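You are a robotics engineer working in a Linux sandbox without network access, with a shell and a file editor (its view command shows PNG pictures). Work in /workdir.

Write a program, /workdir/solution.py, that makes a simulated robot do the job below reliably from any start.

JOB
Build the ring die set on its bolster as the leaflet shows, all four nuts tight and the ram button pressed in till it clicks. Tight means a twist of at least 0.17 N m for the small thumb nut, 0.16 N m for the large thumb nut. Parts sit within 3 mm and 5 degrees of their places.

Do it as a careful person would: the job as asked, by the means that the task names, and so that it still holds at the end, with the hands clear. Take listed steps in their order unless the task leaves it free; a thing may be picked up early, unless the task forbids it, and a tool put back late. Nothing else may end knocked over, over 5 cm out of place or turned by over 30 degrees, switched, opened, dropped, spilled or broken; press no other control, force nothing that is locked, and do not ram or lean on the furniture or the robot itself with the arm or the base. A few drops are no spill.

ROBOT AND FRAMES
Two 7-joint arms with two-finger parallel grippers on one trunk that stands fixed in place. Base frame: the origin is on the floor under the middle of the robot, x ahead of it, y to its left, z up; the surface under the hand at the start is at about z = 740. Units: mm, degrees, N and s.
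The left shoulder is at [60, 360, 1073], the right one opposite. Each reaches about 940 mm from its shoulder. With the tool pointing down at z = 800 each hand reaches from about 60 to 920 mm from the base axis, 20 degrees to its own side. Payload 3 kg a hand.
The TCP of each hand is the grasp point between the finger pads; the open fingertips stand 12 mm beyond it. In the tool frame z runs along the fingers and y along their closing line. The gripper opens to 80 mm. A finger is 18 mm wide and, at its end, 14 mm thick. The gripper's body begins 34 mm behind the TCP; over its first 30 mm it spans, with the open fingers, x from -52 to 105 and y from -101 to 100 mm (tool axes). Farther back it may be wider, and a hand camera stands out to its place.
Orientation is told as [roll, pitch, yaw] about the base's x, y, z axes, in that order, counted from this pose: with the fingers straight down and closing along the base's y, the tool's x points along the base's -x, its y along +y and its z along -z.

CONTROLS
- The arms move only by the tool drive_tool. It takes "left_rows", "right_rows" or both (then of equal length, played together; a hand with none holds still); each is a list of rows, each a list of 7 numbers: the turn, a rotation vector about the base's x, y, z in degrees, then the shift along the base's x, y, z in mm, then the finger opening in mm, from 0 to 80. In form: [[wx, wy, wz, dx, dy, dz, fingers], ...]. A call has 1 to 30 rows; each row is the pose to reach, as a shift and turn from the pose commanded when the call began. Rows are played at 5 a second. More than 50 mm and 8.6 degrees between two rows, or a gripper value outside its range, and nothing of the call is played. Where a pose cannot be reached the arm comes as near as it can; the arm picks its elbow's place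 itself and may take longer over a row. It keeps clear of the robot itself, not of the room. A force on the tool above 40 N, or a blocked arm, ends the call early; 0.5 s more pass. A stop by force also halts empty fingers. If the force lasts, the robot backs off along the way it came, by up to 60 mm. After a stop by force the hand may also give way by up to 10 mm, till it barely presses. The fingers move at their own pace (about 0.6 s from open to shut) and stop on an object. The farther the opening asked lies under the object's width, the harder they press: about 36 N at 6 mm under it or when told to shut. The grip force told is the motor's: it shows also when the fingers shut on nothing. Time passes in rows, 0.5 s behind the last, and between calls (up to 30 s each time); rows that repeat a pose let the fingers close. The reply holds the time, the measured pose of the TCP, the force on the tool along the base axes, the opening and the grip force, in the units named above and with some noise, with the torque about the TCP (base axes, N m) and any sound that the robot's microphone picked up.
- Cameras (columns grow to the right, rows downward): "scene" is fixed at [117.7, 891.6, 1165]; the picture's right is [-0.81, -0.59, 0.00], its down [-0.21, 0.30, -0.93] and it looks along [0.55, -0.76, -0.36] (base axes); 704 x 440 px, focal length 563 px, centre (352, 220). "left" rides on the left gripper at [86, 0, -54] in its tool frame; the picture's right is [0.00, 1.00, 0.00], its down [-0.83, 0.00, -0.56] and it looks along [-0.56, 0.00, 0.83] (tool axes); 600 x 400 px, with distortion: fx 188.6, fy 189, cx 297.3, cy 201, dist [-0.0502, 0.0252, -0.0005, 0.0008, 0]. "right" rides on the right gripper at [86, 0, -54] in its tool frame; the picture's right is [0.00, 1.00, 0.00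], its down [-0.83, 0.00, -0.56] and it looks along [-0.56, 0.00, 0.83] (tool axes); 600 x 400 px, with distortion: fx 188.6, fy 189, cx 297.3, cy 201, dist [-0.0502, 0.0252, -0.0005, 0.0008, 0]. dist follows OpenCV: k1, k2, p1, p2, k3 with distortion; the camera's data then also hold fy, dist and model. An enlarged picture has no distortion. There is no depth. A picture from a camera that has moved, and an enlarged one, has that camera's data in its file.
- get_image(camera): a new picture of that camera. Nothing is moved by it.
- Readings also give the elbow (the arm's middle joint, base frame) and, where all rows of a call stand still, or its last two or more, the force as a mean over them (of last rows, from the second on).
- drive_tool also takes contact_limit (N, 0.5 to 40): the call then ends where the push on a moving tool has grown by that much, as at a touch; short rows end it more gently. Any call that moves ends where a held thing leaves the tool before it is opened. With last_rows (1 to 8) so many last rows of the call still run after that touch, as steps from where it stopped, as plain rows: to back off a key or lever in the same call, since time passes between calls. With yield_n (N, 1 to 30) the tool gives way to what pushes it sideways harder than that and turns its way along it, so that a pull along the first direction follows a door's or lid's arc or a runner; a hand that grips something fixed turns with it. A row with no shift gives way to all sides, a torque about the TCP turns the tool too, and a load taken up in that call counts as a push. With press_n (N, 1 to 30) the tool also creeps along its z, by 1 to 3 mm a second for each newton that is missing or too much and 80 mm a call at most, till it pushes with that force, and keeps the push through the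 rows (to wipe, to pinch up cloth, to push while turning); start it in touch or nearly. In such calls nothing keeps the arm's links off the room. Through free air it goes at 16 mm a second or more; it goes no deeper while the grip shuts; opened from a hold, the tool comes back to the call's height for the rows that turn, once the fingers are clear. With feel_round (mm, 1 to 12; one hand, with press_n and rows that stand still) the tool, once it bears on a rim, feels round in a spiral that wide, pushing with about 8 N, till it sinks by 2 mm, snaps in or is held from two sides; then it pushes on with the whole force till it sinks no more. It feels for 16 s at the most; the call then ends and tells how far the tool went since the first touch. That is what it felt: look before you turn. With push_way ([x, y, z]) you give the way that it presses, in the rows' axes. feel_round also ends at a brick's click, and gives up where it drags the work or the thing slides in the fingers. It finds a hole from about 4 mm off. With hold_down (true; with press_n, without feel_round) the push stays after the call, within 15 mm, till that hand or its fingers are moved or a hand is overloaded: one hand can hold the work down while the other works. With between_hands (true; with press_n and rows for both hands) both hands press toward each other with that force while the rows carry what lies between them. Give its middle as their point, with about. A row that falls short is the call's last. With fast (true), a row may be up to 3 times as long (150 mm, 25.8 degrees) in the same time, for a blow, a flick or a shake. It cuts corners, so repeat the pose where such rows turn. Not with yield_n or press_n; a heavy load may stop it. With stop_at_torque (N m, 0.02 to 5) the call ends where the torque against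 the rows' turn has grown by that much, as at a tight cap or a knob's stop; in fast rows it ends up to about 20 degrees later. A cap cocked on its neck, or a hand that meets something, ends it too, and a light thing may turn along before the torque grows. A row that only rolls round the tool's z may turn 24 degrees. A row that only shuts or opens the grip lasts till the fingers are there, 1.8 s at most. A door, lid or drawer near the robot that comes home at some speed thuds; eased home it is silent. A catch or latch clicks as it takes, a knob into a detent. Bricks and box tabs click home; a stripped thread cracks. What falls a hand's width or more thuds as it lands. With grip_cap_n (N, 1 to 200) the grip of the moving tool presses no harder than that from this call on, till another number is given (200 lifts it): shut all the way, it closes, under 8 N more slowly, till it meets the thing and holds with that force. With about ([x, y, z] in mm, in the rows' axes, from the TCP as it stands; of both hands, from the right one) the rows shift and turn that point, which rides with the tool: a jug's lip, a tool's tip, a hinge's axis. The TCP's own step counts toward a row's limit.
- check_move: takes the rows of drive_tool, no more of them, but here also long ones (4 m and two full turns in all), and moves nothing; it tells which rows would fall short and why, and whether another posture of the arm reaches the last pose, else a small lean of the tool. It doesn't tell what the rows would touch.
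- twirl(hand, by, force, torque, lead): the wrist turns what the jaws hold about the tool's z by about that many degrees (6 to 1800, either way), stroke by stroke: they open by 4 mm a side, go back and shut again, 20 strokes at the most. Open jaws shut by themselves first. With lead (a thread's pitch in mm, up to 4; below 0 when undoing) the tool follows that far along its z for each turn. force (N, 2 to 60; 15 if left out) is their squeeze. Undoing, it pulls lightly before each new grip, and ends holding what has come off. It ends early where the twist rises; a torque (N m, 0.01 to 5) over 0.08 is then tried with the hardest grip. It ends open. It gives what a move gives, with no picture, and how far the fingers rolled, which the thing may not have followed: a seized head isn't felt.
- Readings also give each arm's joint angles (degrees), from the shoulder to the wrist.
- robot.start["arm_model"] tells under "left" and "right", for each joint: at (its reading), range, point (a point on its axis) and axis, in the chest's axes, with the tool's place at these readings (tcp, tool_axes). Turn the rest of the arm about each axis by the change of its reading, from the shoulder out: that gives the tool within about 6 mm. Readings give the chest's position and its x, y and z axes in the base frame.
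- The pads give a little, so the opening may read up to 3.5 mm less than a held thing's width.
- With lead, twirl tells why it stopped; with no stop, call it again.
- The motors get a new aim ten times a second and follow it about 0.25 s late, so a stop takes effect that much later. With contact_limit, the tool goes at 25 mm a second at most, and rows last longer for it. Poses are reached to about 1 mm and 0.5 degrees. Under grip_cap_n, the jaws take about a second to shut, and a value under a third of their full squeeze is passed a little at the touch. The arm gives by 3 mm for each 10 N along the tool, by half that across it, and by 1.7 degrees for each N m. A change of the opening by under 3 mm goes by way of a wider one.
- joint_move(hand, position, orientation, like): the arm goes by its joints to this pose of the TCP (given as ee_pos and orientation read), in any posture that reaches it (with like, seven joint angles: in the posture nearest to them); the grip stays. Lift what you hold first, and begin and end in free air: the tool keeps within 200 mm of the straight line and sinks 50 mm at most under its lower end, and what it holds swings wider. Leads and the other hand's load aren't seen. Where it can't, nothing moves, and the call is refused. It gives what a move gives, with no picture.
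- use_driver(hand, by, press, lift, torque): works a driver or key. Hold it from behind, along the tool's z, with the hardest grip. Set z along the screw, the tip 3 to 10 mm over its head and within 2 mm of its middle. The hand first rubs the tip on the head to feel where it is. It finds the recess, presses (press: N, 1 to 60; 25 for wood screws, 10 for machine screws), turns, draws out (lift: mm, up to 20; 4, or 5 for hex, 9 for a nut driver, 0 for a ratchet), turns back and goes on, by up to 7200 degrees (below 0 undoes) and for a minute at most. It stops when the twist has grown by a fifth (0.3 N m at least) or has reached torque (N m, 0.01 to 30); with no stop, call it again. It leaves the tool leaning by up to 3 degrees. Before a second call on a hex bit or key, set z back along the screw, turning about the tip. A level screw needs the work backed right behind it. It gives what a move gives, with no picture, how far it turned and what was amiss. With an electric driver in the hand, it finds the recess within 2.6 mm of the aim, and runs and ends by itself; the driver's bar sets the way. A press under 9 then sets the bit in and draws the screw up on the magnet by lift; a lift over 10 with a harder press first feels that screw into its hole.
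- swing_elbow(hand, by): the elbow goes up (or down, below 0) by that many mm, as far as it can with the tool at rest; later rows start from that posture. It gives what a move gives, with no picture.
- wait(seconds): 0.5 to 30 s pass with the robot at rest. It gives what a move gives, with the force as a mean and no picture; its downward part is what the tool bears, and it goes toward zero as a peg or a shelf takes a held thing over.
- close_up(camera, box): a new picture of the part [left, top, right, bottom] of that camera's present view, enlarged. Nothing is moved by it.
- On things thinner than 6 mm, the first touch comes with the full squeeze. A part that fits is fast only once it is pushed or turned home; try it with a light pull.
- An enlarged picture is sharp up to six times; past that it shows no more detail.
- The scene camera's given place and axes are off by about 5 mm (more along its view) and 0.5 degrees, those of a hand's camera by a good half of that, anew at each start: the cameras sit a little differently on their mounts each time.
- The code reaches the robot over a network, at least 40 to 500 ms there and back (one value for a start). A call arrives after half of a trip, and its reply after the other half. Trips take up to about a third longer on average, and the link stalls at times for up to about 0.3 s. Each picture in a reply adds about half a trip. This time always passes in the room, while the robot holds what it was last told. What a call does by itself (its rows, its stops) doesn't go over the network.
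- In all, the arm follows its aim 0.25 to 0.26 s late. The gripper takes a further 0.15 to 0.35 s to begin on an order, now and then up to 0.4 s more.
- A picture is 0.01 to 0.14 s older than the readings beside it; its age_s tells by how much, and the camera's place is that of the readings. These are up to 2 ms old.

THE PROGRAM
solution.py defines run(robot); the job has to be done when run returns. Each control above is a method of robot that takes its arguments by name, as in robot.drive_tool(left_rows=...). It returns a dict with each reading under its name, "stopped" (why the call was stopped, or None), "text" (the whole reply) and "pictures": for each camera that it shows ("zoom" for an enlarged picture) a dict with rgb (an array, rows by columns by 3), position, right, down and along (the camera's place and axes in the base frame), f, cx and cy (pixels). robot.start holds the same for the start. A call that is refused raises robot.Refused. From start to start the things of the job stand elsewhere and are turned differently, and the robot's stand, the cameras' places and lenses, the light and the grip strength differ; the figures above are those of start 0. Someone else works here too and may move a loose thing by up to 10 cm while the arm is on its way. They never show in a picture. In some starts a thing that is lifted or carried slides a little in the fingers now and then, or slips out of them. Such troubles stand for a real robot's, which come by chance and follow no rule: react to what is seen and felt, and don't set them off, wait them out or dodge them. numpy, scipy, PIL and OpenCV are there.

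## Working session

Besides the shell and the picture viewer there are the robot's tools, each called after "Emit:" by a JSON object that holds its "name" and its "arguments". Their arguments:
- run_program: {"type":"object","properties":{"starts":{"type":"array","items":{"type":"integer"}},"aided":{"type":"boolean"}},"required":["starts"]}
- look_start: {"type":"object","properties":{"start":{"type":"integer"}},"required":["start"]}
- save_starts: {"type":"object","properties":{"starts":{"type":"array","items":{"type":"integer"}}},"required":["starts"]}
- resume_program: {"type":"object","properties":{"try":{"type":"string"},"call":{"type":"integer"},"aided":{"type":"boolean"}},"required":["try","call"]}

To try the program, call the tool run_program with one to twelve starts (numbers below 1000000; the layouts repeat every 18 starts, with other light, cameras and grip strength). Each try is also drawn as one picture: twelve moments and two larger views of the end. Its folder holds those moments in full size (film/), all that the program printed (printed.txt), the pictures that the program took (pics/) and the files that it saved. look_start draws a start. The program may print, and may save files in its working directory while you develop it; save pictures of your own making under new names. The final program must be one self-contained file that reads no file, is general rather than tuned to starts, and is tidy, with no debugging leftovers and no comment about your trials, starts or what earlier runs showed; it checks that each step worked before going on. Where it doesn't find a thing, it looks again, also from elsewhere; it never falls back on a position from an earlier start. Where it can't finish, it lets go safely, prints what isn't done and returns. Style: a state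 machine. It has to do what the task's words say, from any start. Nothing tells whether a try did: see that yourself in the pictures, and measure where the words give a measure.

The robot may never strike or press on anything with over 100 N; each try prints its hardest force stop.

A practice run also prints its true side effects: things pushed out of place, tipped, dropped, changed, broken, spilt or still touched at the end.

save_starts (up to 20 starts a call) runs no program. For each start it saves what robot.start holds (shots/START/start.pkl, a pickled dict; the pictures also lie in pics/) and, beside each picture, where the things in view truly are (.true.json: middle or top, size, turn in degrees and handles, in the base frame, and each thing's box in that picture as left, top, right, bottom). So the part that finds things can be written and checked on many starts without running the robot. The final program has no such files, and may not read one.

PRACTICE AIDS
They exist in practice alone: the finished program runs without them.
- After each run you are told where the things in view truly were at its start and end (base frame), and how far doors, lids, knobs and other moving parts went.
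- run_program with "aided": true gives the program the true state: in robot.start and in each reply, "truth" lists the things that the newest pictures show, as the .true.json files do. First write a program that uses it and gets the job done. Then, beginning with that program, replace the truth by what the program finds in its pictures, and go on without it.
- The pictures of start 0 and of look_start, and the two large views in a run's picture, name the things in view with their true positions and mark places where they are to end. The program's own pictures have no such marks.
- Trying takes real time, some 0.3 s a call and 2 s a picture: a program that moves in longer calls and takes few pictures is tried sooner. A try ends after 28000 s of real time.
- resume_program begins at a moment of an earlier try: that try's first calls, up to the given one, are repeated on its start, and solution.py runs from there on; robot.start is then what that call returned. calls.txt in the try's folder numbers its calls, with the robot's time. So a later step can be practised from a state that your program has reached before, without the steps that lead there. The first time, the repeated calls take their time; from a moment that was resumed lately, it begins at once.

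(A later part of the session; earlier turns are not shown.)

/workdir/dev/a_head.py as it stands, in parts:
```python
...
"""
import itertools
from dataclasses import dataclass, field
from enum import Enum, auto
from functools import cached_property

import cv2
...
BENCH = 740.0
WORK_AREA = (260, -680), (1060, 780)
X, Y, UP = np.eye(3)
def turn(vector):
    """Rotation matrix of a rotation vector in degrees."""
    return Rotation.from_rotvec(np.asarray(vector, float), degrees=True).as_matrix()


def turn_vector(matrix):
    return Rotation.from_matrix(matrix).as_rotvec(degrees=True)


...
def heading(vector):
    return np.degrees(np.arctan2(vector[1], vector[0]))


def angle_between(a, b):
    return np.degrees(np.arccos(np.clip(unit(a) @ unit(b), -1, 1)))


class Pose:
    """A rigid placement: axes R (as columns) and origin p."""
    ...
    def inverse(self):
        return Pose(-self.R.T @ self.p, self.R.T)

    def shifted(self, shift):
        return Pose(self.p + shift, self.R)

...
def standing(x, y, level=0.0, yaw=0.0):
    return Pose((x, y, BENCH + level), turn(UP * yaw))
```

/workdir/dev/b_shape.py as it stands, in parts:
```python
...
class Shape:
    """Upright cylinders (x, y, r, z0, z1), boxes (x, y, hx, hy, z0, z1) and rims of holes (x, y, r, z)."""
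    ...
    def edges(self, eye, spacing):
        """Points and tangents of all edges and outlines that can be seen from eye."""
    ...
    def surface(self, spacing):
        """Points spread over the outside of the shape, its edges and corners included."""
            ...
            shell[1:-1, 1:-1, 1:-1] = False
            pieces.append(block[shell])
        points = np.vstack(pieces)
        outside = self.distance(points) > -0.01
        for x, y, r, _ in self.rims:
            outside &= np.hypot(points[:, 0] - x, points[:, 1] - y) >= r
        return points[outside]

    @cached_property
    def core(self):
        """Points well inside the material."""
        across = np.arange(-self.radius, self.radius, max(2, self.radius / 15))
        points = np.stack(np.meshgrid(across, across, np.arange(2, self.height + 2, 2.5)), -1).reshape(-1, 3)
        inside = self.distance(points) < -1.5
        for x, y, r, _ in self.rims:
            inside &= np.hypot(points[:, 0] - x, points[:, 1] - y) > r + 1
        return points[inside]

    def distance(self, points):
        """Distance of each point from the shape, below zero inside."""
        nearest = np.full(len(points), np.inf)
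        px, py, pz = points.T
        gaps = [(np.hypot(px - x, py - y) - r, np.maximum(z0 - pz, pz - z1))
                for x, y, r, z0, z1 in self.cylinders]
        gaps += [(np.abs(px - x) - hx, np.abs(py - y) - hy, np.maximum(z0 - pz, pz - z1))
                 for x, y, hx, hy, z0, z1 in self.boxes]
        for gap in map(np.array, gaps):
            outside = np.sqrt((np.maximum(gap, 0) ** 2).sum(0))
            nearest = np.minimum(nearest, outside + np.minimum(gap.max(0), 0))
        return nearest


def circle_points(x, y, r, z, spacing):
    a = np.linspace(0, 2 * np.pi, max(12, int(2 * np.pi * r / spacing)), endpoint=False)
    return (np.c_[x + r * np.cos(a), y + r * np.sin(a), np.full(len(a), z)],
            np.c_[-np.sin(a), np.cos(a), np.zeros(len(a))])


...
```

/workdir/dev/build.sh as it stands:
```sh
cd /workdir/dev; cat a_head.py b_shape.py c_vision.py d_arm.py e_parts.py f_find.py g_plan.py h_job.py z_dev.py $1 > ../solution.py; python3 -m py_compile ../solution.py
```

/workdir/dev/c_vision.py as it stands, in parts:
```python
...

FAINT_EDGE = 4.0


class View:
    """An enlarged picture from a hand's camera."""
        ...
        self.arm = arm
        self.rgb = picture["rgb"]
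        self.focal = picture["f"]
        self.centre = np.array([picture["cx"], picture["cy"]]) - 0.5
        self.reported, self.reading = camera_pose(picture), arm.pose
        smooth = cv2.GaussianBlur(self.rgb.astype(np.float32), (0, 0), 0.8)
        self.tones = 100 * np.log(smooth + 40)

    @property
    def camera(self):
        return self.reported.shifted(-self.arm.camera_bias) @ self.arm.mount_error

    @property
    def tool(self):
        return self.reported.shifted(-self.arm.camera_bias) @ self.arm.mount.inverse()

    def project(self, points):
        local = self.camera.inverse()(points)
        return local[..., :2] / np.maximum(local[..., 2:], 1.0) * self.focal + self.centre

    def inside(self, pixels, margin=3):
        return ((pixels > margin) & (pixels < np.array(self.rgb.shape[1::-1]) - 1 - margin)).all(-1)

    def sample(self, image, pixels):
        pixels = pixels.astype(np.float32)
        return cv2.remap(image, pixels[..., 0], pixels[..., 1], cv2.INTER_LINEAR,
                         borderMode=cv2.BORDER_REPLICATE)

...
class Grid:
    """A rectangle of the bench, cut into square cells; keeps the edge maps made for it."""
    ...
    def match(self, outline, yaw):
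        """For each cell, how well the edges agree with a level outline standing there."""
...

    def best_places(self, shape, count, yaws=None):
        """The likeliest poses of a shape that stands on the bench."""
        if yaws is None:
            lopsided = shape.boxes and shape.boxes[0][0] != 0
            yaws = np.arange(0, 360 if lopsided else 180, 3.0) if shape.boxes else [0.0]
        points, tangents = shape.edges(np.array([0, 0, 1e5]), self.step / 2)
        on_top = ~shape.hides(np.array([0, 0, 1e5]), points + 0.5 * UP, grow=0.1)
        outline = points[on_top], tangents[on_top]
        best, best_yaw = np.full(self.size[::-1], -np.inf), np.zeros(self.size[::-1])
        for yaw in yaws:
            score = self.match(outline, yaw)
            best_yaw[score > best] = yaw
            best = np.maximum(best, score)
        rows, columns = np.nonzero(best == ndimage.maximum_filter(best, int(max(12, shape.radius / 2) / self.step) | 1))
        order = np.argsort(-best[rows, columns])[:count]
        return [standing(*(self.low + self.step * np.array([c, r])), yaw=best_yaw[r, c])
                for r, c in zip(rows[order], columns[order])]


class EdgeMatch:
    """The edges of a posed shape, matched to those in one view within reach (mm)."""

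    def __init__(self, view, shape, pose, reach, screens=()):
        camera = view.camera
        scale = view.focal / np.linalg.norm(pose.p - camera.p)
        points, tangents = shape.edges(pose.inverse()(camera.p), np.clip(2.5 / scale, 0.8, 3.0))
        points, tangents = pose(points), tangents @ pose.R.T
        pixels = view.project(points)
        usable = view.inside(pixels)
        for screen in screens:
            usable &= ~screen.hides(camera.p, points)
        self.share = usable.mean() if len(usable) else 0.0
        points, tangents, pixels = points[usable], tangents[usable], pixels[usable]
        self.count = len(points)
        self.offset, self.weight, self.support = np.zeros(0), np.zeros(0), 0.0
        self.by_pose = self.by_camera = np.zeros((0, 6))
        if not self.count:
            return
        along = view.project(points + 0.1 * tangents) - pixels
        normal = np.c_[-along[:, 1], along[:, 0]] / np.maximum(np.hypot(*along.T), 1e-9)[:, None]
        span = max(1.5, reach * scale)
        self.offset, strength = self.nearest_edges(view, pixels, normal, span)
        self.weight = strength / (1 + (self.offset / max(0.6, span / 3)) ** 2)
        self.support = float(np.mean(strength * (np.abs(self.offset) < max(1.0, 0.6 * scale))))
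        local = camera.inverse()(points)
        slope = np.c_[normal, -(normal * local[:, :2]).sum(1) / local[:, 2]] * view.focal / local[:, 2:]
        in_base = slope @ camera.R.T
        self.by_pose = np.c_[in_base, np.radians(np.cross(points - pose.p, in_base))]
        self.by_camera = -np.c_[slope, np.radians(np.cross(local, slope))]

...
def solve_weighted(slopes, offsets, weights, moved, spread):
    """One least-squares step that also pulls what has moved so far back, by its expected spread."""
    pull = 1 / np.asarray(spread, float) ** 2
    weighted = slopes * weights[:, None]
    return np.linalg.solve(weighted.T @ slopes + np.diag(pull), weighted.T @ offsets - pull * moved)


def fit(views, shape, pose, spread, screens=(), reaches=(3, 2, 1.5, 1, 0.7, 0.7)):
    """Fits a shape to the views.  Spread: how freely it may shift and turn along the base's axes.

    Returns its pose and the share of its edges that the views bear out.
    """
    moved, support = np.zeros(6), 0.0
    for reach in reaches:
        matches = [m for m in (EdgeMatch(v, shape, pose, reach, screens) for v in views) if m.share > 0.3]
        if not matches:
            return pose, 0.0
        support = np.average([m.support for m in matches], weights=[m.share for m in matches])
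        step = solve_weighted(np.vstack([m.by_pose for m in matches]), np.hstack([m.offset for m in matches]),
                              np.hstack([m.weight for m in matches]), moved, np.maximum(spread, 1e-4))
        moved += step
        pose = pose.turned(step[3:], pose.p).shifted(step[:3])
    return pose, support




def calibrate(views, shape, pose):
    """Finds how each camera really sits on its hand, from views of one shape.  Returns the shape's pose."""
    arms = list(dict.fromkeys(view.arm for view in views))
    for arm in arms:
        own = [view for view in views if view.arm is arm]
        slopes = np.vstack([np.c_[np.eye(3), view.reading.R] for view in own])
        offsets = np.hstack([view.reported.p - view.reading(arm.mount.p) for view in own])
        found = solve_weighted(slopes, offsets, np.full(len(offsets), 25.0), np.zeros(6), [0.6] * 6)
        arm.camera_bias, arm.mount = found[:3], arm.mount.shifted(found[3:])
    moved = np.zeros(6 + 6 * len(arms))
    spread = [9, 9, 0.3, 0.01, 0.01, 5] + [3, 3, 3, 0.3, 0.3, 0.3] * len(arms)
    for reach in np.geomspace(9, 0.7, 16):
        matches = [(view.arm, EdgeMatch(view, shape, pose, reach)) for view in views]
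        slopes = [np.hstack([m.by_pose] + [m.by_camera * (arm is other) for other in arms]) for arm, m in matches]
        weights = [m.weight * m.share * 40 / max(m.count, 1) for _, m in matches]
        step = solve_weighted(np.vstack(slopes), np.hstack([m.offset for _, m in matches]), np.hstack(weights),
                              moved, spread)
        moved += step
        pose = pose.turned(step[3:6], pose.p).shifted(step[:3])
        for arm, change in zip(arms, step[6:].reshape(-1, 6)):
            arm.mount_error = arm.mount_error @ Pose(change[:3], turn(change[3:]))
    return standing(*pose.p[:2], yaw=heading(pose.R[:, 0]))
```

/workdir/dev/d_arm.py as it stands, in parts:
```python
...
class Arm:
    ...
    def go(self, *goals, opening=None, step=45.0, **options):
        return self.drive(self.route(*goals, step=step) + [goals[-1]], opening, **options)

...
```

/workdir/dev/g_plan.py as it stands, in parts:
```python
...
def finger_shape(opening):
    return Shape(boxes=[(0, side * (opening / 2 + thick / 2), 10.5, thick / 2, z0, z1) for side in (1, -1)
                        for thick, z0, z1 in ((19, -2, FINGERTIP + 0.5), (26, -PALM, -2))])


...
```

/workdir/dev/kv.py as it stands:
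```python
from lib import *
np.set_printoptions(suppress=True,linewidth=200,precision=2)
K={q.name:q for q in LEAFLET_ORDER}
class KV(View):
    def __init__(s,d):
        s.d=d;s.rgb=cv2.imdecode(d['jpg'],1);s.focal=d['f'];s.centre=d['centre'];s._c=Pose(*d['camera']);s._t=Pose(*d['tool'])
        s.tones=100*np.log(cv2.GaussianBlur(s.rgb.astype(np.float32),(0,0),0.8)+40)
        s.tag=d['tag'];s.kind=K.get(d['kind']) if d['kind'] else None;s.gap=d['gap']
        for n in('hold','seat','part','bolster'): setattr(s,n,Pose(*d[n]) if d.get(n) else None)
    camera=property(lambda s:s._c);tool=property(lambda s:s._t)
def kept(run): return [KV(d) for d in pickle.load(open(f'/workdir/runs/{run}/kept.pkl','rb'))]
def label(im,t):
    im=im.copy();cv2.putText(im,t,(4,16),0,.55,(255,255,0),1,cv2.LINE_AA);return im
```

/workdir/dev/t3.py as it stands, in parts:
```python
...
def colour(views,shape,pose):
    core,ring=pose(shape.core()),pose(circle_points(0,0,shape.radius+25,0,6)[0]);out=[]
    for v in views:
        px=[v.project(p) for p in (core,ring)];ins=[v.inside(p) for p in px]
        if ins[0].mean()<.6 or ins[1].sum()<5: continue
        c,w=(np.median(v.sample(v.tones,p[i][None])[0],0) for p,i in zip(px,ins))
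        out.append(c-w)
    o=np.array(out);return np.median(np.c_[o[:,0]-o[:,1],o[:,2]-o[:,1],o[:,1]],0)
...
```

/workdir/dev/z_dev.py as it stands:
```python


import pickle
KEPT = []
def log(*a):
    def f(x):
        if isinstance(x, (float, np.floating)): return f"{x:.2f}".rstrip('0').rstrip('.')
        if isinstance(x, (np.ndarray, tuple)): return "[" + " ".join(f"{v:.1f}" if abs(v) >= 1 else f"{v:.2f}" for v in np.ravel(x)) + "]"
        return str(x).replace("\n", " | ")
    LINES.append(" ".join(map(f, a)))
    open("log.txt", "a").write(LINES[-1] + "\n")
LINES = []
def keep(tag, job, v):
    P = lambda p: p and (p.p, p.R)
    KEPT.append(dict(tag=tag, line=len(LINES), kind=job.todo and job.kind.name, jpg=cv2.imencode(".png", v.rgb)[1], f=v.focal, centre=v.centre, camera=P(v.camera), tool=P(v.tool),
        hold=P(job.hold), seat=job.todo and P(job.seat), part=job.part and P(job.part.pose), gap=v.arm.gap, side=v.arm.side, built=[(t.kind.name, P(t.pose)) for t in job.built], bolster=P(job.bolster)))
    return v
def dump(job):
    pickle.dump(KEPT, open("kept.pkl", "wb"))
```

```bash
cd /workdir/dev && mkdir -p old && cp [a-h]_*.py old/ && python3 - <<'EOF'
import re
def sub(name,old,new,count=1):
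    s=open(name).read();assert old in s,(name,old);open(name,'w').write(s.replace(old,new,count))
# ---- head
sub('a_head.py','''import itertools
from dataclasses import dataclass, field
''','''import itertools
from collections import Counter
from contextlib import suppress
from dataclasses import dataclass, replace
''')
sub('a_head.py','''    @property
    def level(self):''','''    @property
    def tilt(self):
        return angle_between(self.axis, UP)

    @property
    def level(self):''')
# ---- shape
sub('b_shape.py','''    @cached_property
    def core(self):''','''    @cached_property
    def skin(self):
        return self.surface(4)

    @cached_property
    def core(self):''')
sub('b_shape.py','''    def distance(self, points):''','''    @cached_property
    def middle(self):
        return UP * self.core[:, 2].mean()

    @cached_property
    def settles(self):
        """For each whole degree of tilt, the tilt at which the shape comes to rest when it is let go."""
        if self.boxes:
            return np.where(np.arange(181) < 90, 0, 180)
        tilts = np.radians(np.arange(181))
        heights = np.max([r * np.sin(tilts) + (self.middle[2] - z) * np.cos(tilts)
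                          for _, _, r, *ends in self.cylinders for z in ends], axis=0)
        downhill = np.array([max(0, t - 1) + np.argmin(heights[max(0, t - 1):t + 2]) for t in range(181)])
        for _ in range(8):
            downhill = downhill[downhill]
        return downhill

    def grounded(self, axes):
        """The pose with these axes in which the shape touches the bench with its middle over the origin."""
        return Pose(np.r_[-(axes @ self.middle)[:2], BENCH - (self.skin @ axes[2]).min()], axes)

    def distance(self, points):''')
# ---- vision
s=open('c_vision.py').read()
a=s.index('    def best_places(');b=s.index('class EdgeMatch')
s=s[:a]+'''    def best_places(self, shape, count, rest=standing(0, 0), yaws=None):
        """The likeliest poses of a shape: its pose at rest, turned about the upright and shifted."""
        lying = 1 < rest.tilt < 179
        if yaws is None:
            yaws = np.arange(0, 180, 3.0) if shape.boxes else np.arange(0, 360, 10.0) if lying else [0.0]
        points, tangents = shape.edges(rest.inverse()(1e5 * UP), self.step / 2)
        points, tangents = rest(points) - BENCH * UP, tangents @ rest.R.T
        on_top = ~shape.hides(rest.inverse()(1e5 * UP), rest.inverse()(points + (BENCH + 0.5) * UP), grow=0.1)
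        if lying:
            points[:, 2] = 4 * np.round(points[:, 2] / 4)
            on_top = np.abs(tangents[:, 2]) < 0.7
        outline = points[on_top].round(2), tangents[on_top]
        best, best_yaw = np.full(self.size[::-1], -np.inf), np.zeros(self.size[::-1])
        for yaw in yaws:
            score = self.match(outline, yaw)
            best_yaw[score > best] = yaw
            best = np.maximum(best, score)
        apart = int(max(12, shape.radius / 2) / self.step) | 1
        rows, columns = np.nonzero(best == ndimage.maximum_filter(best, apart))
        order = np.argsort(-best[rows, columns])[:count]
        return [Pose((*(self.low + self.step * np.array([c, r])), 0), turn(UP * best_yaw[r, c])) @ rest
                for r, c in zip(rows[order], columns[order])]


'''+s[b:]
s=s.replace('''        self.weight = strength / (1 + (self.offset / max(0.6, span / 3)) ** 2)
''','''        self.weight = strength / (1 + (self.offset / max(0.6, span / 3)) ** 2)
        self.weight *= INDEPENDENT_EDGES * self.share / self.count / max(0.55, EDGE_DOUBT * scale) ** 2
''')
s=s.replace('FAINT_EDGE = 4.0\n','FAINT_EDGE = 4.0\nEDGE_DOUBT = 0.25\nINDEPENDENT_EDGES = 12\n')
s=s.replace('''        weights = [m.weight * m.share * 40 / max(m.count, 1) for _, m in matches]
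        step = solve_weighted(np.vstack(slopes), np.hstack([m.offset for _, m in matches]), np.hstack(weights),
                              moved, spread)
''','''        step = solve_weighted(np.vstack(slopes), np.hstack([m.offset for _, m in matches]),
                              np.hstack([m.weight for _, m in matches]), moved, spread)
''')
s=s.replace('    return pose, support\n\n\n\n\n','    return pose, support\n\n\n')
open('c_vision.py','w').write(s)
EOF
cat > e_parts.py <<'EOF'


# ---------------------------------------------------------------- the die set

def turned_part(*steps, bore=0.0):
    """A round part of (radius, top) steps from the foot up."""
    feet = [0.0] + [top for _, top in steps]
    return Shape([(0, 0, r, foot, top) for (r, top), foot in zip(steps, feet)],
                 rims=[(0, 0, bore, z) for z in (0, feet[-1]) if bore])


def plate(length, width, height, *holes):
    """A flat part with (place, radius) holes along its length."""
    return Shape(boxes=[(0, 0, length / 2, width / 2, 0, height)],
                 rims=[(x, 0, r, height) for x, r in holes])


CENTRE = [(0, 0)]
STUDS = [(46, 0), (-46, 0)]
POSTS = [(0, 58), (0, -58)]
BOLSTER_PLATE = (0, 0, 68, 85, 0, 20)
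BOLSTER = Shape(
    [(*at, *size) for at in POSTS for size in ((8, 20, 121), (3.85, 121, 141.5))]
    + [(*at, *size) for at in STUDS for size in ((8.8, 20, 38), (2.8, 38, 61))],
    [BOLSTER_PLATE, (0, 96, 12, 11, 0, 8), (0, -96, 12, 11, 0, 8)], [(0, 0, 11.6, 20)])
LEAFLET = Shape(boxes=[(150, 0, 150, 210, -1, 0)])
LEAFLET_STAND = Pose((0, 0, 5.5), turn(-60.5 * Y))
LEAFLET_FOOT = Shape(boxes=[(90, 0, 90, 210, 0, 6)])


@dataclass(eq=False)
class Kind:
    """A kind of part, with the way it is held and where it goes."""
    name: str
    shape: Shape
    colour: str
    seats: list = ()            # places on the bolster
    level: float = 0.0          # of its foot when it sits there
    entry: float = 0.0          # level of the top of what it goes onto
    grip_floor: float = 0.0     # height over its foot down to which the fingers reach
    grip_shift: float = 0.0     # of the grasp point toward the camera's side
    yaw: float = 0.0
    pitch: float = 0.0          # of its thread
    travel: float = 0.0         # from where it first bears to its seat

    @cached_property
    def reversible(self):
        return len(self.shape.cylinders) < 2

    @cached_property
    def rests(self):
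        """The poses in which it can rest on the bench, the upright one first."""
        return [self.shape.grounded(turn(Y * tilt)) for tilt in np.unique(self.shape.settles)
                if tilt < 180 or not self.reversible]


ROD = Kind("core rod", turned_part((11.2, 7.6), (5, 79)), "steel", CENTRE, 13, 20, 60)
PAD = Kind("pressure pad", turned_part((16.9, 10), bore=6.9), "green", CENTRE, 20, 93, 2.5)
LOWER_PUNCH = Kind("lower punch", turned_part((15, 8), (7.9, 50), bore=5.7), "steel", CENTRE, 30, 93, 34)
STRAP = Kind("clamp strap", plate(120, 34, 8, (-46, 4.2), (0, 9), (46, 4.2)), "black", CENTRE, 38, 93, 2, -36)
SMALL_NUT = Kind("small thumb nut", turned_part((7.4, 5.5), (12, 15.2), bore=3.4), "white", STUDS, 46, 61, 6,
                 pitch=1.0, travel=5.5)
SPRING = Kind("die spring", turned_part((14, 42), bore=9.7), "red", POSTS, 20, 141.5, 30)
BUSH = Kind("guide bush", turned_part((14.8, 5), (11.3, 16.6), bore=8.7), "brass", POSTS, 62, 141.5, 7.5)
DIE_PLATE = Kind("die plate", plate(152, 54, 12, (-58, 12.2), (0, 17.7), (58, 12.2)), "steel",
                 CENTRE, 67, 141.5, 2.5, 6, 90)
RING_DIE = Kind("ring die", turned_part((16.8, 12), (20.9, 23.7), bore=9.7), "black", CENTRE, 67, 93, 14.5)
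COLLAR = Kind("stop collar", turned_part((15, 35), bore=9.7), "black", POSTS, 78.7, 141.5, 22)
TOP_PLATE = Kind("top plate", plate(152, 44, 10, (-58, 8.7), (0, 8.7), (58, 8.7)), "blue",
                 CENTRE, 113.6, 141.5, 2.5, 0, 90)
LARGE_NUT = Kind("large thumb nut", turned_part((9.8, 5.5), (15.4, 15.2), bore=4.5), "brass", POSTS, 123.6, 141.5, 6,
                 pitch=1.25, travel=7)
UPPER_PUNCH = Kind("upper punch", turned_part((8, 37), (14, 49), bore=6.4), "steel", CENTRE, 86.6, 124, 39)
BUTTON = Kind("ram button", turned_part((6, 8.4), (12.6, 20.2)), "black", CENTRE, 127.2, 136, 11, travel=4)
HOLDER = Kind("holder", plate(120, 48, 28.4, (-34, 8.7), (34, 8.7)), "steel")
SOCKETS = [Pose((x, 0, 20)) for x in (-34, 34)]
LEAFLET_ORDER = [ROD, PAD, LOWER_PUNCH, STRAP, SMALL_NUT, SPRING, BUSH, DIE_PLATE, RING_DIE, COLLAR,
                 TOP_PLATE, LARGE_NUT, UPPER_PUNCH, BUTTON]
EOF
cat > f_find.py <<'EOF'


# ---------------------------------------------------------------- finding things

# How freely a fit may shift and turn a thing.
ON_BENCH = [6, 6, 0, 0, 0, 8]
ON_PIN = [0.3, 0.3, 3, 0.3, 0.3, 0.5]
IN_FINGERS = [0.3, 0.3, 3, 1.5, 1.5, 0.3]
# Red less green, blue less green and brightness, each against the bench top around the part.
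COLOURS = {"steel": (-15, 18, 0), "black": (-17, 22, -50), "white": (-16, 19, 43), "green": (-67, -13, 5),
           "red": (43, 13, -56), "brass": (3, -24, -30), "blue": (-52, 58, -15)}
SEEN = 0.33


@dataclass(eq=False)
class Thing:
    """A part where it was last seen, or something else that is in the way."""
    shape: Shape
    pose: Pose
    kind: Kind = None
    score: float = 1.0

    @property
    def middle(self):
        return self.pose(self.shape.middle)

    def distance(self, points):
        return self.shape.distance(self.pose.inverse()(points))

    def bounds(self):
        corners = self.pose(list(itertools.product(*self.shape.bounds.T)))
        return corners.min(0), corners.max(0)

    def hides(self, eye, points):
        back = self.pose.inverse()
        return self.shape.hides(back(eye), back(points), grow=0.6)

    def overlaps(self, other):
        if {self.kind, other.kind} == {HOLDER, BUTTON}:
            return False
        return (np.linalg.norm(self.pose.p - other.pose.p) < self.shape.radius + other.shape.radius + 80
                and min(b.distance(a.pose(a.shape.core)).min(initial=9)
                        for a, b in ((self, other), (other, self))) < 0)

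    def reversed(self):
        """The same part in the same place with its other end up."""
        return replace(self, pose=self.pose @ Pose(UP * self.shape.height, turn(180 * X)))


def off_colour(views, thing, colour):
    """How far a thing's colour is from the one named; up to 1 is a match."""
    core = thing.pose(thing.shape.core)
    around = circle_points(*thing.middle[:2], thing.shape.radius + 25, BENCH, 6)[0]
    samples = []
    for view in views:
        patches = [pixels[view.inside(pixels)] for pixels in (view.project(core), view.project(around))]
        if len(patches[0]) > 0.6 * len(core) and len(patches[1]) > 4:
            own, bench = (np.median(view.sample(view.tones, pixels[None])[0], 0) for pixels in patches)
            red, green, blue = own - bench
            samples.append((red - green, blue - green, green))
    if not samples:
        return 1.0
    return np.linalg.norm((np.median(samples, 0) - COLOURS[colour]) / (16, 16, 50))


def showing(views, point, screens=()):
    return [view for view in views if view.inside(view.project(point), -15)
            and not any(screen.hides(view.camera.p, point[None])[0] for screen in screens)]


def rate(views, guess, screens):
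    """The guessed part as it best fits the views nearby, with a score for its edges and its colour."""
    views = showing(views, guess.middle + 8 * UP, screens)
    pose, support = fit(views, guess.shape, guess.pose, ON_BENCH, screens, reaches=(4, 2.5, 1.5, 1))
    seen = replace(guess, pose=pose)
    seen.score = support - 0.25 * max(0.0, off_colour(views, seen, guess.kind.colour) - 1)
    return seen


def floors(grid, known):
    """(level, thing) of the flat tops within the grid on which a fallen part may lie."""
    high = grid.low + grid.step * np.array(grid.size)
    return [(round(thing.pose.level + thing.shape.boxes[0][5]), thing) for thing in known
            if thing.shape.boxes and thing.pose.tilt < 5
            and (thing.bounds()[0][:2] < high).all() and (thing.bounds()[1][:2] > grid.low).all()]


def guesses(grid, kind, known, count, fallen):
    """Likely poses of a kind of part: upright on the bench or, if it may have fallen, any way up on anything."""
    tops = [(0, None)] + (floors(grid, known) if fallen and kind is not HOLDER else [])
    for rest, (level, floor) in itertools.product(kind.rests if fallen else kind.rests[:1], tops):
        things = (Thing(kind.shape, pose, kind) for pose in grid.best_places(kind.shape, 100, rest.shifted(level * UP)))
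        free = (thing for thing in things if not any(thing.overlaps(other) for other in known)
                and (floor is None or floor.distance(np.array([[*thing.middle[:2], BENCH + level - 1]]))[0] < 0)
                and showing(grid.views, thing.middle))
        yield from itertools.islice(free, count if floor is None else 1)


def find_parts(grid, wanted, known, fallen):
    """The best matches for the wanted kinds (a Counter), clear of the known things."""
    screens = [thing for thing in known if thing.shape is LEAFLET or thing.bounds()[1][2] > BENCH + 55]
    sightings = [rate(grid.views, guess, screens)
                 for kind, count in wanted.items() for guess in guesses(grid, kind, known, 5 + count, fallen)]
    holders = sorted((thing for thing in known + sightings if thing.kind is HOLDER), key=lambda thing: -thing.score)
    if wanted[BUTTON] and holders:
        sightings += [rate(grid.views, Thing(BUTTON.shape, holders[0].pose @ socket, BUTTON), screens)
                      for socket in SOCKETS]
    found = []
    for sighting in sorted(sightings, key=lambda thing: -thing.score):
        lacking = wanted[sighting.kind] > sum(thing.kind is sighting.kind for thing in found)
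        if lacking and sighting.score > SEEN and not any(sighting.overlaps(thing) for thing in found):
            found.append(sighting)
    return found


def find_bolster(views):
    """Its pose and how well it is borne out.  Each camera is taken alone, as they do not agree yet."""
    results = []
    for arm in dict.fromkeys(view.arm for view in views):
        own = [view for view in views if view.arm is arm]
        for guess in Grid(own, *WORK_AREA, 4).best_places(Shape(boxes=[BOLSTER_PLATE]), 8):
            pose, support = fit(showing(own, guess.p), BOLSTER, guess, ON_BENCH, reaches=(8, 6, 4, 3, 2))
            results.append((pose, support - 0.25 * max(0.0, off_colour(own, Thing(BOLSTER, pose), "black") - 1)))
    pose, support = max(results, key=lambda result: result[1])
    return standing(*pose.p[:2], yaw=(heading(pose.R[:, 0]) + 90) % 180 - 90), support


def find_leaflet(views, bolster):
    """The card's pose and how well it is borne out."""
    x, _, top = LEAFLET_STAND((300, 0, 0))
    rails = Shape(boxes=[(0, 0, 0.5, 210, 0, LEAFLET_STAND.p[2]), (x, 0, 0.5, 210, top - 1, top)])
    grid = Grid(views, bolster.p[:2] + (60, -500), bolster.p[:2] + (560, 500), 3)
    return max((fit(views, LEAFLET, guess @ LEAFLET_STAND, [9, 30, 1, 0, 0.5, 5],
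                    reaches=(30, 20, 12, 8, 5, 3, 2))
                for guess in grid.best_places(rails, 10, yaws=np.arange(-30, 31, 1.0))),
               key=lambda result: result[1])
EOF
cat > /tmp/a.py <<'EOF'
from kv import *
for k in LEAFLET_ORDER:
    s=k.shape.settles;print(k.name,[(int(t),int(np.nonzero(s==t)[0].max())) for t in np.unique(s)],round(k.shape.middle[2],1))
R={}
for run in('013_start0','013_start1','013_start3'):
    V=kept(run)
    for i,v in enumerate(V):
        k=v.kind;F=[Thing(finger_shape(v.gap),v.tool)];out=R.setdefault(k.name,[])
        if v.tag=='hover' and k.shape.cylinders and not k.reversible:
            t=Thing(k.shape,v.part,k);a=rate([v],t,F);b=rate([v],t.reversed(),F)
            out.append(f'hover {a.score:.2f}/{b.score:.2f}')
        if v.tag=='gripped':
            h=Pose(v.hold.p*(1,0,1),v.hold.R)
            p,s=fit([v],k.shape,v.tool@h,IN_FINGERS,F);ref=v.tool.inverse()@p
            p2,s2=fit([v],k.shape,Thing(k.shape,v.tool@h).reversed().pose,IN_FINGERS,F)
            out.append(f'grip {s:.2f}/{s2:.2f} {(ref.p-h.p).round(1)} {turn_vector(ref.R@h.R.T)[1]:.1f}')
        if v.tag=='carried' and v.gap>3:
            p,s=fit([v],k.shape,v.tool@ref,IN_FINGERS,F);n=v.tool.inverse()@p
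            out.append(f'carr {s:.2f} {(n.p-ref.p).round(1)} {turn_vector(n.R@ref.R.T).round(1)}')
        if v.tag=='placed':
            S=F+[Thing(BOLSTER,v.bolster)]+[Thing(K[n].shape,Pose(*P)) for n,P in v.d['built']]
            seat=standing(*v.seat.p[:2],k.level,k.yaw);p,s=fit([v],k.shape,seat,ON_PIN,S)
            out.append(f'PLACED {s:.2f} {p.level-k.level:.1f}\n')
for n,o in R.items(): print(n+'\n',' '.join(o),end='')
EOF
./r /tmp/a.py
```

```text
core rod [(0, 19), (95, 174), (180, 180)] 30.9
pressure pad [(0, 75), (90, 108), (180, 180)] 4.5
lower punch [(0, 77), (90, 170), (180, 180)] 3.2
clamp strap [(0, 89), (180, 180)] 3.2
small thumb nut [(0, 36), (50, 68), (90, 112), (180, 180)] 10.1
die spring [(0, 34), (90, 146), (180, 180)] 20.8
guide bush [(0, 78), (90, 97), (106, 140), (180, 180)] 2.9
die plate [(0, 89), (180, 180)] 5.8
ring die [(0, 49), (71, 83), (90, 114), (180, 180)] 14.4
stop collar [(0, 41), (90, 140), (180, 180)] 17.0
top plate [(0, 89), (180, 180)] 4.5
large thumb nut [(0, 74), (90, 109), (180, 180)] 9.8
upper punch [(0, 10), (90, 112), (180, 180)] 43.2
ram button [(0, 24), (52, 68), (90, 118), (180, 180)] 13.4
core rod
 hover 0.73/0.44 grip 0.77/0.62 [-0.1 -0.3 -0.1] -0.6 carr 0.87 [-0.1 -0.1 -0.4] [ 0.1 -0.9 -0. ] PLACED 0.87 -1.6
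 hover 0.66/0.35 grip 0.65/0.51 [-0.1  0.2 -0.2] -0.7 carr 0.82 [-0.1  0.1 -0.3] [-0.2 -0.6  0. ] PLACED 0.84 -1.5
 hover 0.70/0.36 grip 0.72/0.60 [-0.  -0.3  0.3] -0.5 carr 0.77 [-0.1 -0.1 -0.2] [ 0.2 -0.6  0. ] PLACED 0.70 0.4
pressure pad
 grip 0.83/0.83 [-0.  -0.1 -0.1] -0.4 carr 0.80 [-0.1 -0.  -0.1] [0.3 1.2 0. ] PLACED 0.94 0.2
 grip 0.78/0.79 [-0.   0.2 -0.6] -0.2 carr 0.81 [-0.1  0.1 -0.2] [ 0.2  1.3 -0. ] PLACED 0.89 0.9
 grip 0.78/0.78 [-0.   0.  -0.2] 0.7 grip 0.83/0.83 [-0.  -0.  -0.4] -0.3 carr 0.75 [-0.1  0.   0. ] [0.3 0.1 0. ] PLACED 0.94 -1.3
lower punch
 hover 0.79/0.24 grip 0.76/0.50 [ 0.  -0.1 -0.5] -0.5 carr 0.77 [-0. -0. -0.] [-0.1  0.1 -0. ] PLACED 0.87 -0.9
 hover 0.72/0.18 grip 0.72/0.43 [-0.   0.2 -0.8] -0.5 carr 0.76 [-0.1  0.1 -0. ] [-0.  -0.2 -0. ] PLACED 0.81 -1.0
 hover 0.83/0.15 grip 0.86/0.49 [-0.1  0.   0.1] 1.1 carr 0.88 [-0.1  0.1  0.2] [ 0.1  0.3 -0. ] PLACED 0.82 -0.7
clamp strap
 grip 0.90/0.93 [-0.  -0.  -0.3] -0.2 carr 0.87 [-0.6 -0.2  3.6] [-0.1 -4.4 -0.1] PLACED 0.80 -0.6
 grip 0.83/0.88 [-0.1  0.1 -0.1] -0.3 carr 0.79 [-0.   0.1  0.1] [ 0.3 -0.1  0.1] PLACED 0.81 0.7
 grip 0.79/0.84 [-0.1 -0.  -0.4] -0.1 carr 0.89 [-0.1 -0.1  0.3] [-0.  -0.1  0.1] PLACED 0.81 -0.1
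small thumb nut
 hover 0.66/0.25 grip 0.69/0.21 [-0.  -0.1 -0.6] 1.1 carr 0.76 [-0.  -0.1 -0.1] [-0.2  0.5  0. ] PLACED 0.32 1.2
 hover 0.80/0.24 grip 0.74/0.23 [-0.  -0.1  0.1] 0.8 carr 0.70 [-0.  -0.1  0.2] [-0.4 -0.   0. ] PLACED 0.61 1.9
 hover 0.74/0.24 grip 0.72/0.17 [-0.   0.1 -0.3] 0.9 carr 0.70 [-0.   0.1  0.2] [ 0.2  0.4 -0. ] hover 0.58/0.26 grip 0.68/0.20 [-0.   0.  -0.2] 1.0 carr 0.77 [-0.  -0.  -0.1] [0.  0.4 0. ] PLACED 0.24 -0.1
 hover 0.81/0.30 grip 0.72/0.22 [ 0.  -0.  -0.4] -0.9 carr 0.62 [-0.1 -0.  -0. ] [0. 0. 0.] PLACED 0.70 4.3
die spring
 grip 0.84/0.87 [-0.1 -0.2  0.1] 0.5 carr 0.83 [-0.1 -0.1  0. ] [ 0.1 -0.6 -0. ] PLACED 0.86 -0.9
 grip 0.80/0.80 [-0.1 -0.2  0.3] 0.8 grip 0.79/0.82 [-0.1 -0.3  0.4] 0.6 carr 0.76 [-0.1 -0.2  0.1] [ 0.2  0.1 -0. ] PLACED 0.94 -1.1
 grip 0.82/0.81 [-0.1 -0.1  0.1] 1.0 carr 0.78 [-0.1 -0.   0.2] [-0.1  0.1  0. ] PLACED 0.89 -0.6
 grip 0.81/0.82 [-0.1 -0.1  0.1] 0.9 carr 0.79 [-0.1 -0.   0.2] [0.1 0.1 0. ] PLACED 0.91 -1.1
guide bush
 hover 0.77/0.41 grip 0.74/0.50 [-0.  -0.1 -0.3] -0.3 carr 0.73 [-0.  -0.  -0.2] [-0.1  0.4  0. ] PLACED 0.81 -0.3
 hover 0.72/0.37 grip 0.72/0.52 [-0.  -0.1  0.3] -0.7 carr 0.30 [0.  0.1 0.6] [0.5 0.  0. ] PLACED 0.79 -1.0
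 hover 0.71/0.37 grip 0.68/0.42 [-0.1  0.  -0.2] 0.1 carr 0.66 [-0.  -0.1 -0.3] [-0.3  0.6  0. ] PLACED 0.84 -0.9
 hover 0.76/0.39 grip 0.65/0.50 [-0.   0.   0.1] -0.4 carr 0.63 [-0.  -0.1 -0.1] [-0.2  0.1  0. ] PLACED 0.82 -0.1
die plate
 grip 0.89/0.92 [-0.5 -0.2 -0.3] -0.0 carr 0.88 [-0.1 -0.   0.1] [ 0.2 -0.   0. ] PLACED 0.90 0.3
 grip 0.89/0.91 [-0.1 -0.1 -0.3] -0.1 carr 0.67 [0.  0.1 3.5] [0.  0.7 0.1] PLACED 0.94 -0.6
ring die
 hover 0.78/0.35 grip 0.77/0.32 [-0.  -0.1  0. ] 0.9 carr 0.71 [ 0.  -0.1  0. ] [-0.2  0.4  0. ] PLACED 0.59 0.1
 hover 0.72/0.32 grip 0.62/0.30 [-0.  -0.  -0.3] 0.2 carr 0.73 [ 0.  -0.   0.1] [ 0.1  1.1 -0. ] PLACED 0.74 -0.9
stop collar
 grip 0.88/0.87 [-0.1 -0.1 -0.6] -0.0 carr 0.80 [-0.1 -0.1  0.3] [-0.   0.9 -0. ] PLACED 0.79 -0.4
 grip 0.83/0.85 [-0.  -0.1  0. ] 0.1 grip 0.81/0.82 [-0.1 -0.1 -0. ] 0.8 carr 0.81 [-0.1 -0.1  0.2] [-0.   0.2  0. ] PLACED 0.89 -0.1
 grip 0.90/0.90 [-0.1 -0.1 -0.1] -0.1 carr 0.85 [-0.1 -0.1  0.1] [-0.1 -0.4 -0. ] PLACED 0.81 -0.7
top plate
 grip 0.90/0.91 [ 0.  -0.1  0.2] -0.0 carr 0.91 [ 0.1 -0.   0.1] [ 0.2  0.  -0. ] PLACED 0.93 -0.2
large thumb nut
 hover 0.67/0.23 grip 0.74/0.25 [-0. -0. -0.] 0.9 hover 0.47/0.72 grip 0.57/0.61 [ 0.  -0.1  2. ] -0.1 carr 0.57 [-0.  -0.   0.2] [-0.1  0.3  0. ]
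```

```bash
cd /workdir; ls -la . dev dev/old; cat dev/build.sh; cat dev/r; wc -l dev/*.py
```

```text
.:
total 68
drwxr-xr-x  8 agent agent  4096 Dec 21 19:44 .
drwxr-xr-x 22 root  root   4096 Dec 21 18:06 ..
drwxr-xr-x  2 agent agent  4096 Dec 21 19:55 __pycache__
drwxr-xr-x  3 agent agent  4096 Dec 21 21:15 dev
-rw-r--r--  1 agent agent   718 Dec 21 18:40 lay.py
-rw-r--r--  1 agent agent   521 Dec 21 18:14 mont.py
drwxr-xr-x  2 agent agent  4096 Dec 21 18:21 pics
drwxr-xr-x 37 agent agent  4096 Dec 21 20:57 runs
drwxr-xr-x 23 agent agent  4096 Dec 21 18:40 shots
-rw-r--r--  1 agent agent 26816 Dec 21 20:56 solution.py
drwxr-xr-x  3 agent agent  4096 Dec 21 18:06 start0

dev:
total 308
drwxr-xr-x 3 agent agent  4096 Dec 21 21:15 .
drwxr-xr-x 8 agent agent  4096 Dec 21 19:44 ..
-rw-r--r-- 1 agent agent  2029 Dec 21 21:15 a_head.py
-rw-r--r-- 1 agent agent  7057 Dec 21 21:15 b_shape.py
-rw-r--r-- 1 agent agent  3002 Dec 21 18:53 bol.pkl
-rw-r--r-- 1 agent agent   170 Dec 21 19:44 build.sh
-rw-r--r-- 1 agent agent 11240 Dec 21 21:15 c_vision.py
-rw-r--r-- 1 agent agent  1156 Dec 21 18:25 cal0.pkl
-rw-r--r-- 1 agent agent  6200 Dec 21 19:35 d_arm.py
-rw-r--r-- 1 agent agent  4062 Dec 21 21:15 e_parts.py
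-rw-r--r-- 1 agent agent  6748 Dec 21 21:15 f_find.py
-rw-r--r-- 1 agent agent  5571 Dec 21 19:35 g_plan.py
-rw-r--r-- 1 agent agent 18909 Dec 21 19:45 h_job.py
-rw-r--r-- 1 agent agent   807 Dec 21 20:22 kv.py
-rw-r--r-- 1 agent agent  3749 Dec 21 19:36 layout0.pkl
-rw-r--r-- 1 agent agent  3746 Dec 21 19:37 layout1.pkl
-rw-r--r-- 1 agent agent  3746 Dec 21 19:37 layout10.pkl
-rw-r--r-- 1 agent agent  3749 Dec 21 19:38 layout11.pkl
-rw-r--r-- 1 agent agent  3746 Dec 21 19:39 layout12.pkl
-rw-r--r-- 1 agent agent  3749 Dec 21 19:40 layout13.pkl
-rw-r--r-- 1 agent agent  3746 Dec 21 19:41 layout14.pkl
-rw-r--r-- 1 agent agent  3749 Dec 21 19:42 layout15.pkl
-rw-r--r-- 1 agent agent  3746 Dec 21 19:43 layout16.pkl
-rw-r--r-- 1 agent agent  3575 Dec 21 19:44 layout17.pkl
-rw-r--r-- 1 agent agent  3749 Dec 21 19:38 layout2.pkl
-rw-r--r-- 1 agent agent  3746 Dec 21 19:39 layout3.pkl
-rw-r--r-- 1 agent agent  3746 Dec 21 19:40 layout4.pkl
-rw-r--r-- 1 agent agent  3746 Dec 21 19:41 layout5.pkl
-rw-r--r-- 1 agent agent  3746 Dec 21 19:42 layout6.pkl
-rw-r--r-- 1 agent agent  3746 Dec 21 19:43 layout7.pkl
-rw-r--r-- 1 agent agent  3746 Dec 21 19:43 layout8.pkl
-rw-r--r-- 1 agent agent  3746 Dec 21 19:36 layout9.pkl
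-rw-r--r-- 1 agent agent  1670 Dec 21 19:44 lib.py
-rw-r--r-- 1 agent agent  1170 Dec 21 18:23 m1.py
-rw-r--r-- 1 agent agent  1402 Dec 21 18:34 m2.py
-rw-r--r-- 1 agent agent  2225 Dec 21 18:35 m3.py
-rw-r--r-- 1 agent agent  2030 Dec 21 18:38 m4.py
-rw-r--r-- 1 agent agent  1185 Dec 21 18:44 m5.py
-rw-r--r-- 1 agent agent  5222 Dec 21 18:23 meas.py
drwxr-xr-x 2 agent agent  4096 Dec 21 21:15 old
-rwxr-xr-x 1 agent agent   146 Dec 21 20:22 r
-rw-r--r-- 1 agent agent 58955 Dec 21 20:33 sol_013.txt
-rw-r--r-- 1 agent agent   661 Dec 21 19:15 t1.py
-rw-r--r-- 1 agent agent   721 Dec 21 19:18 t2.py
-rw-r--r-- 1 agent agent  1260 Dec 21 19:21 t3.py
-rw-r--r-- 1 agent agent  1135 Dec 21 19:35 t4.py
-rw-r--r-- 1 agent agent   593 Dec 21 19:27 t5.py
-rw-r--r-- 1 agent agent  3042 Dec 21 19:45 t6.py
-rw-r--r-- 1 agent agent  1701 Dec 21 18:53 t_bol.py
-rw-r--r-- 1 agent agent  1353 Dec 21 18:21 tri.py
-rw-r--r-- 1 agent agent  1722 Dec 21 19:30 x_collect.py
-rw-r--r-- 1 agent agent   938 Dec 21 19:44 z_dev.py

dev/old:
total 80
drwxr-xr-x 2 agent agent  4096 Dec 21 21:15 .
drwxr-xr-x 3 agent agent  4096 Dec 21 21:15 ..
-rw-r--r-- 1 agent agent  1884 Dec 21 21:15 a_head.py
-rw-r--r-- 1 agent agent  6016 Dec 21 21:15 b_shape.py
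-rw-r--r-- 1 agent agent 10835 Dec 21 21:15 c_vision.py
-rw-r--r-- 1 agent agent  6200 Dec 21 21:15 d_arm.py
-rw-r--r-- 1 agent agent  3654 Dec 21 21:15 e_parts.py
-rw-r--r-- 1 agent agent  4948 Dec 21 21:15 f_find.py
-rw-r--r-- 1 agent agent  5571 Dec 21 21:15 g_plan.py
-rw-r--r-- 1 agent agent 18909 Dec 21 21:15 h_job.py
cd /workdir/dev; cat a_head.py b_shape.py c_vision.py d_arm.py e_parts.py f_find.py g_plan.py h_job.py z_dev.py $1 > ../solution.py; python3 -m py_compile ../solution.py
#!/bin/sh
# run a scratch script with dev on the path
cd /workdir/dev; OMP_NUM_THREADS=1 PYTHONPATH=$PYTHONPATH:/workdir/dev exec python3 -u "$@"
   82 dev/a_head.py
  143 dev/b_shape.py
  208 dev/c_vision.py
  136 dev/d_arm.py
   78 dev/e_parts.py
  136 dev/f_find.py
  113 dev/g_plan.py
  406 dev/h_job.py
   13 dev/kv.py
   31 dev/lib.py
   16 dev/m1.py
   28 dev/m2.py
   39 dev/m3.py
   37 dev/m4.py
   20 dev/m5.py
   82 dev/meas.py
   14 dev/t1.py
   14 dev/t2.py
   25 dev/t3.py
   15 dev/t4.py
   12 dev/t5.py
   46 dev/t6.py
   29 dev/t_bol.py
   20 dev/tri.py
   34 dev/x_collect.py
   19 dev/z_dev.py
 1796 total
```

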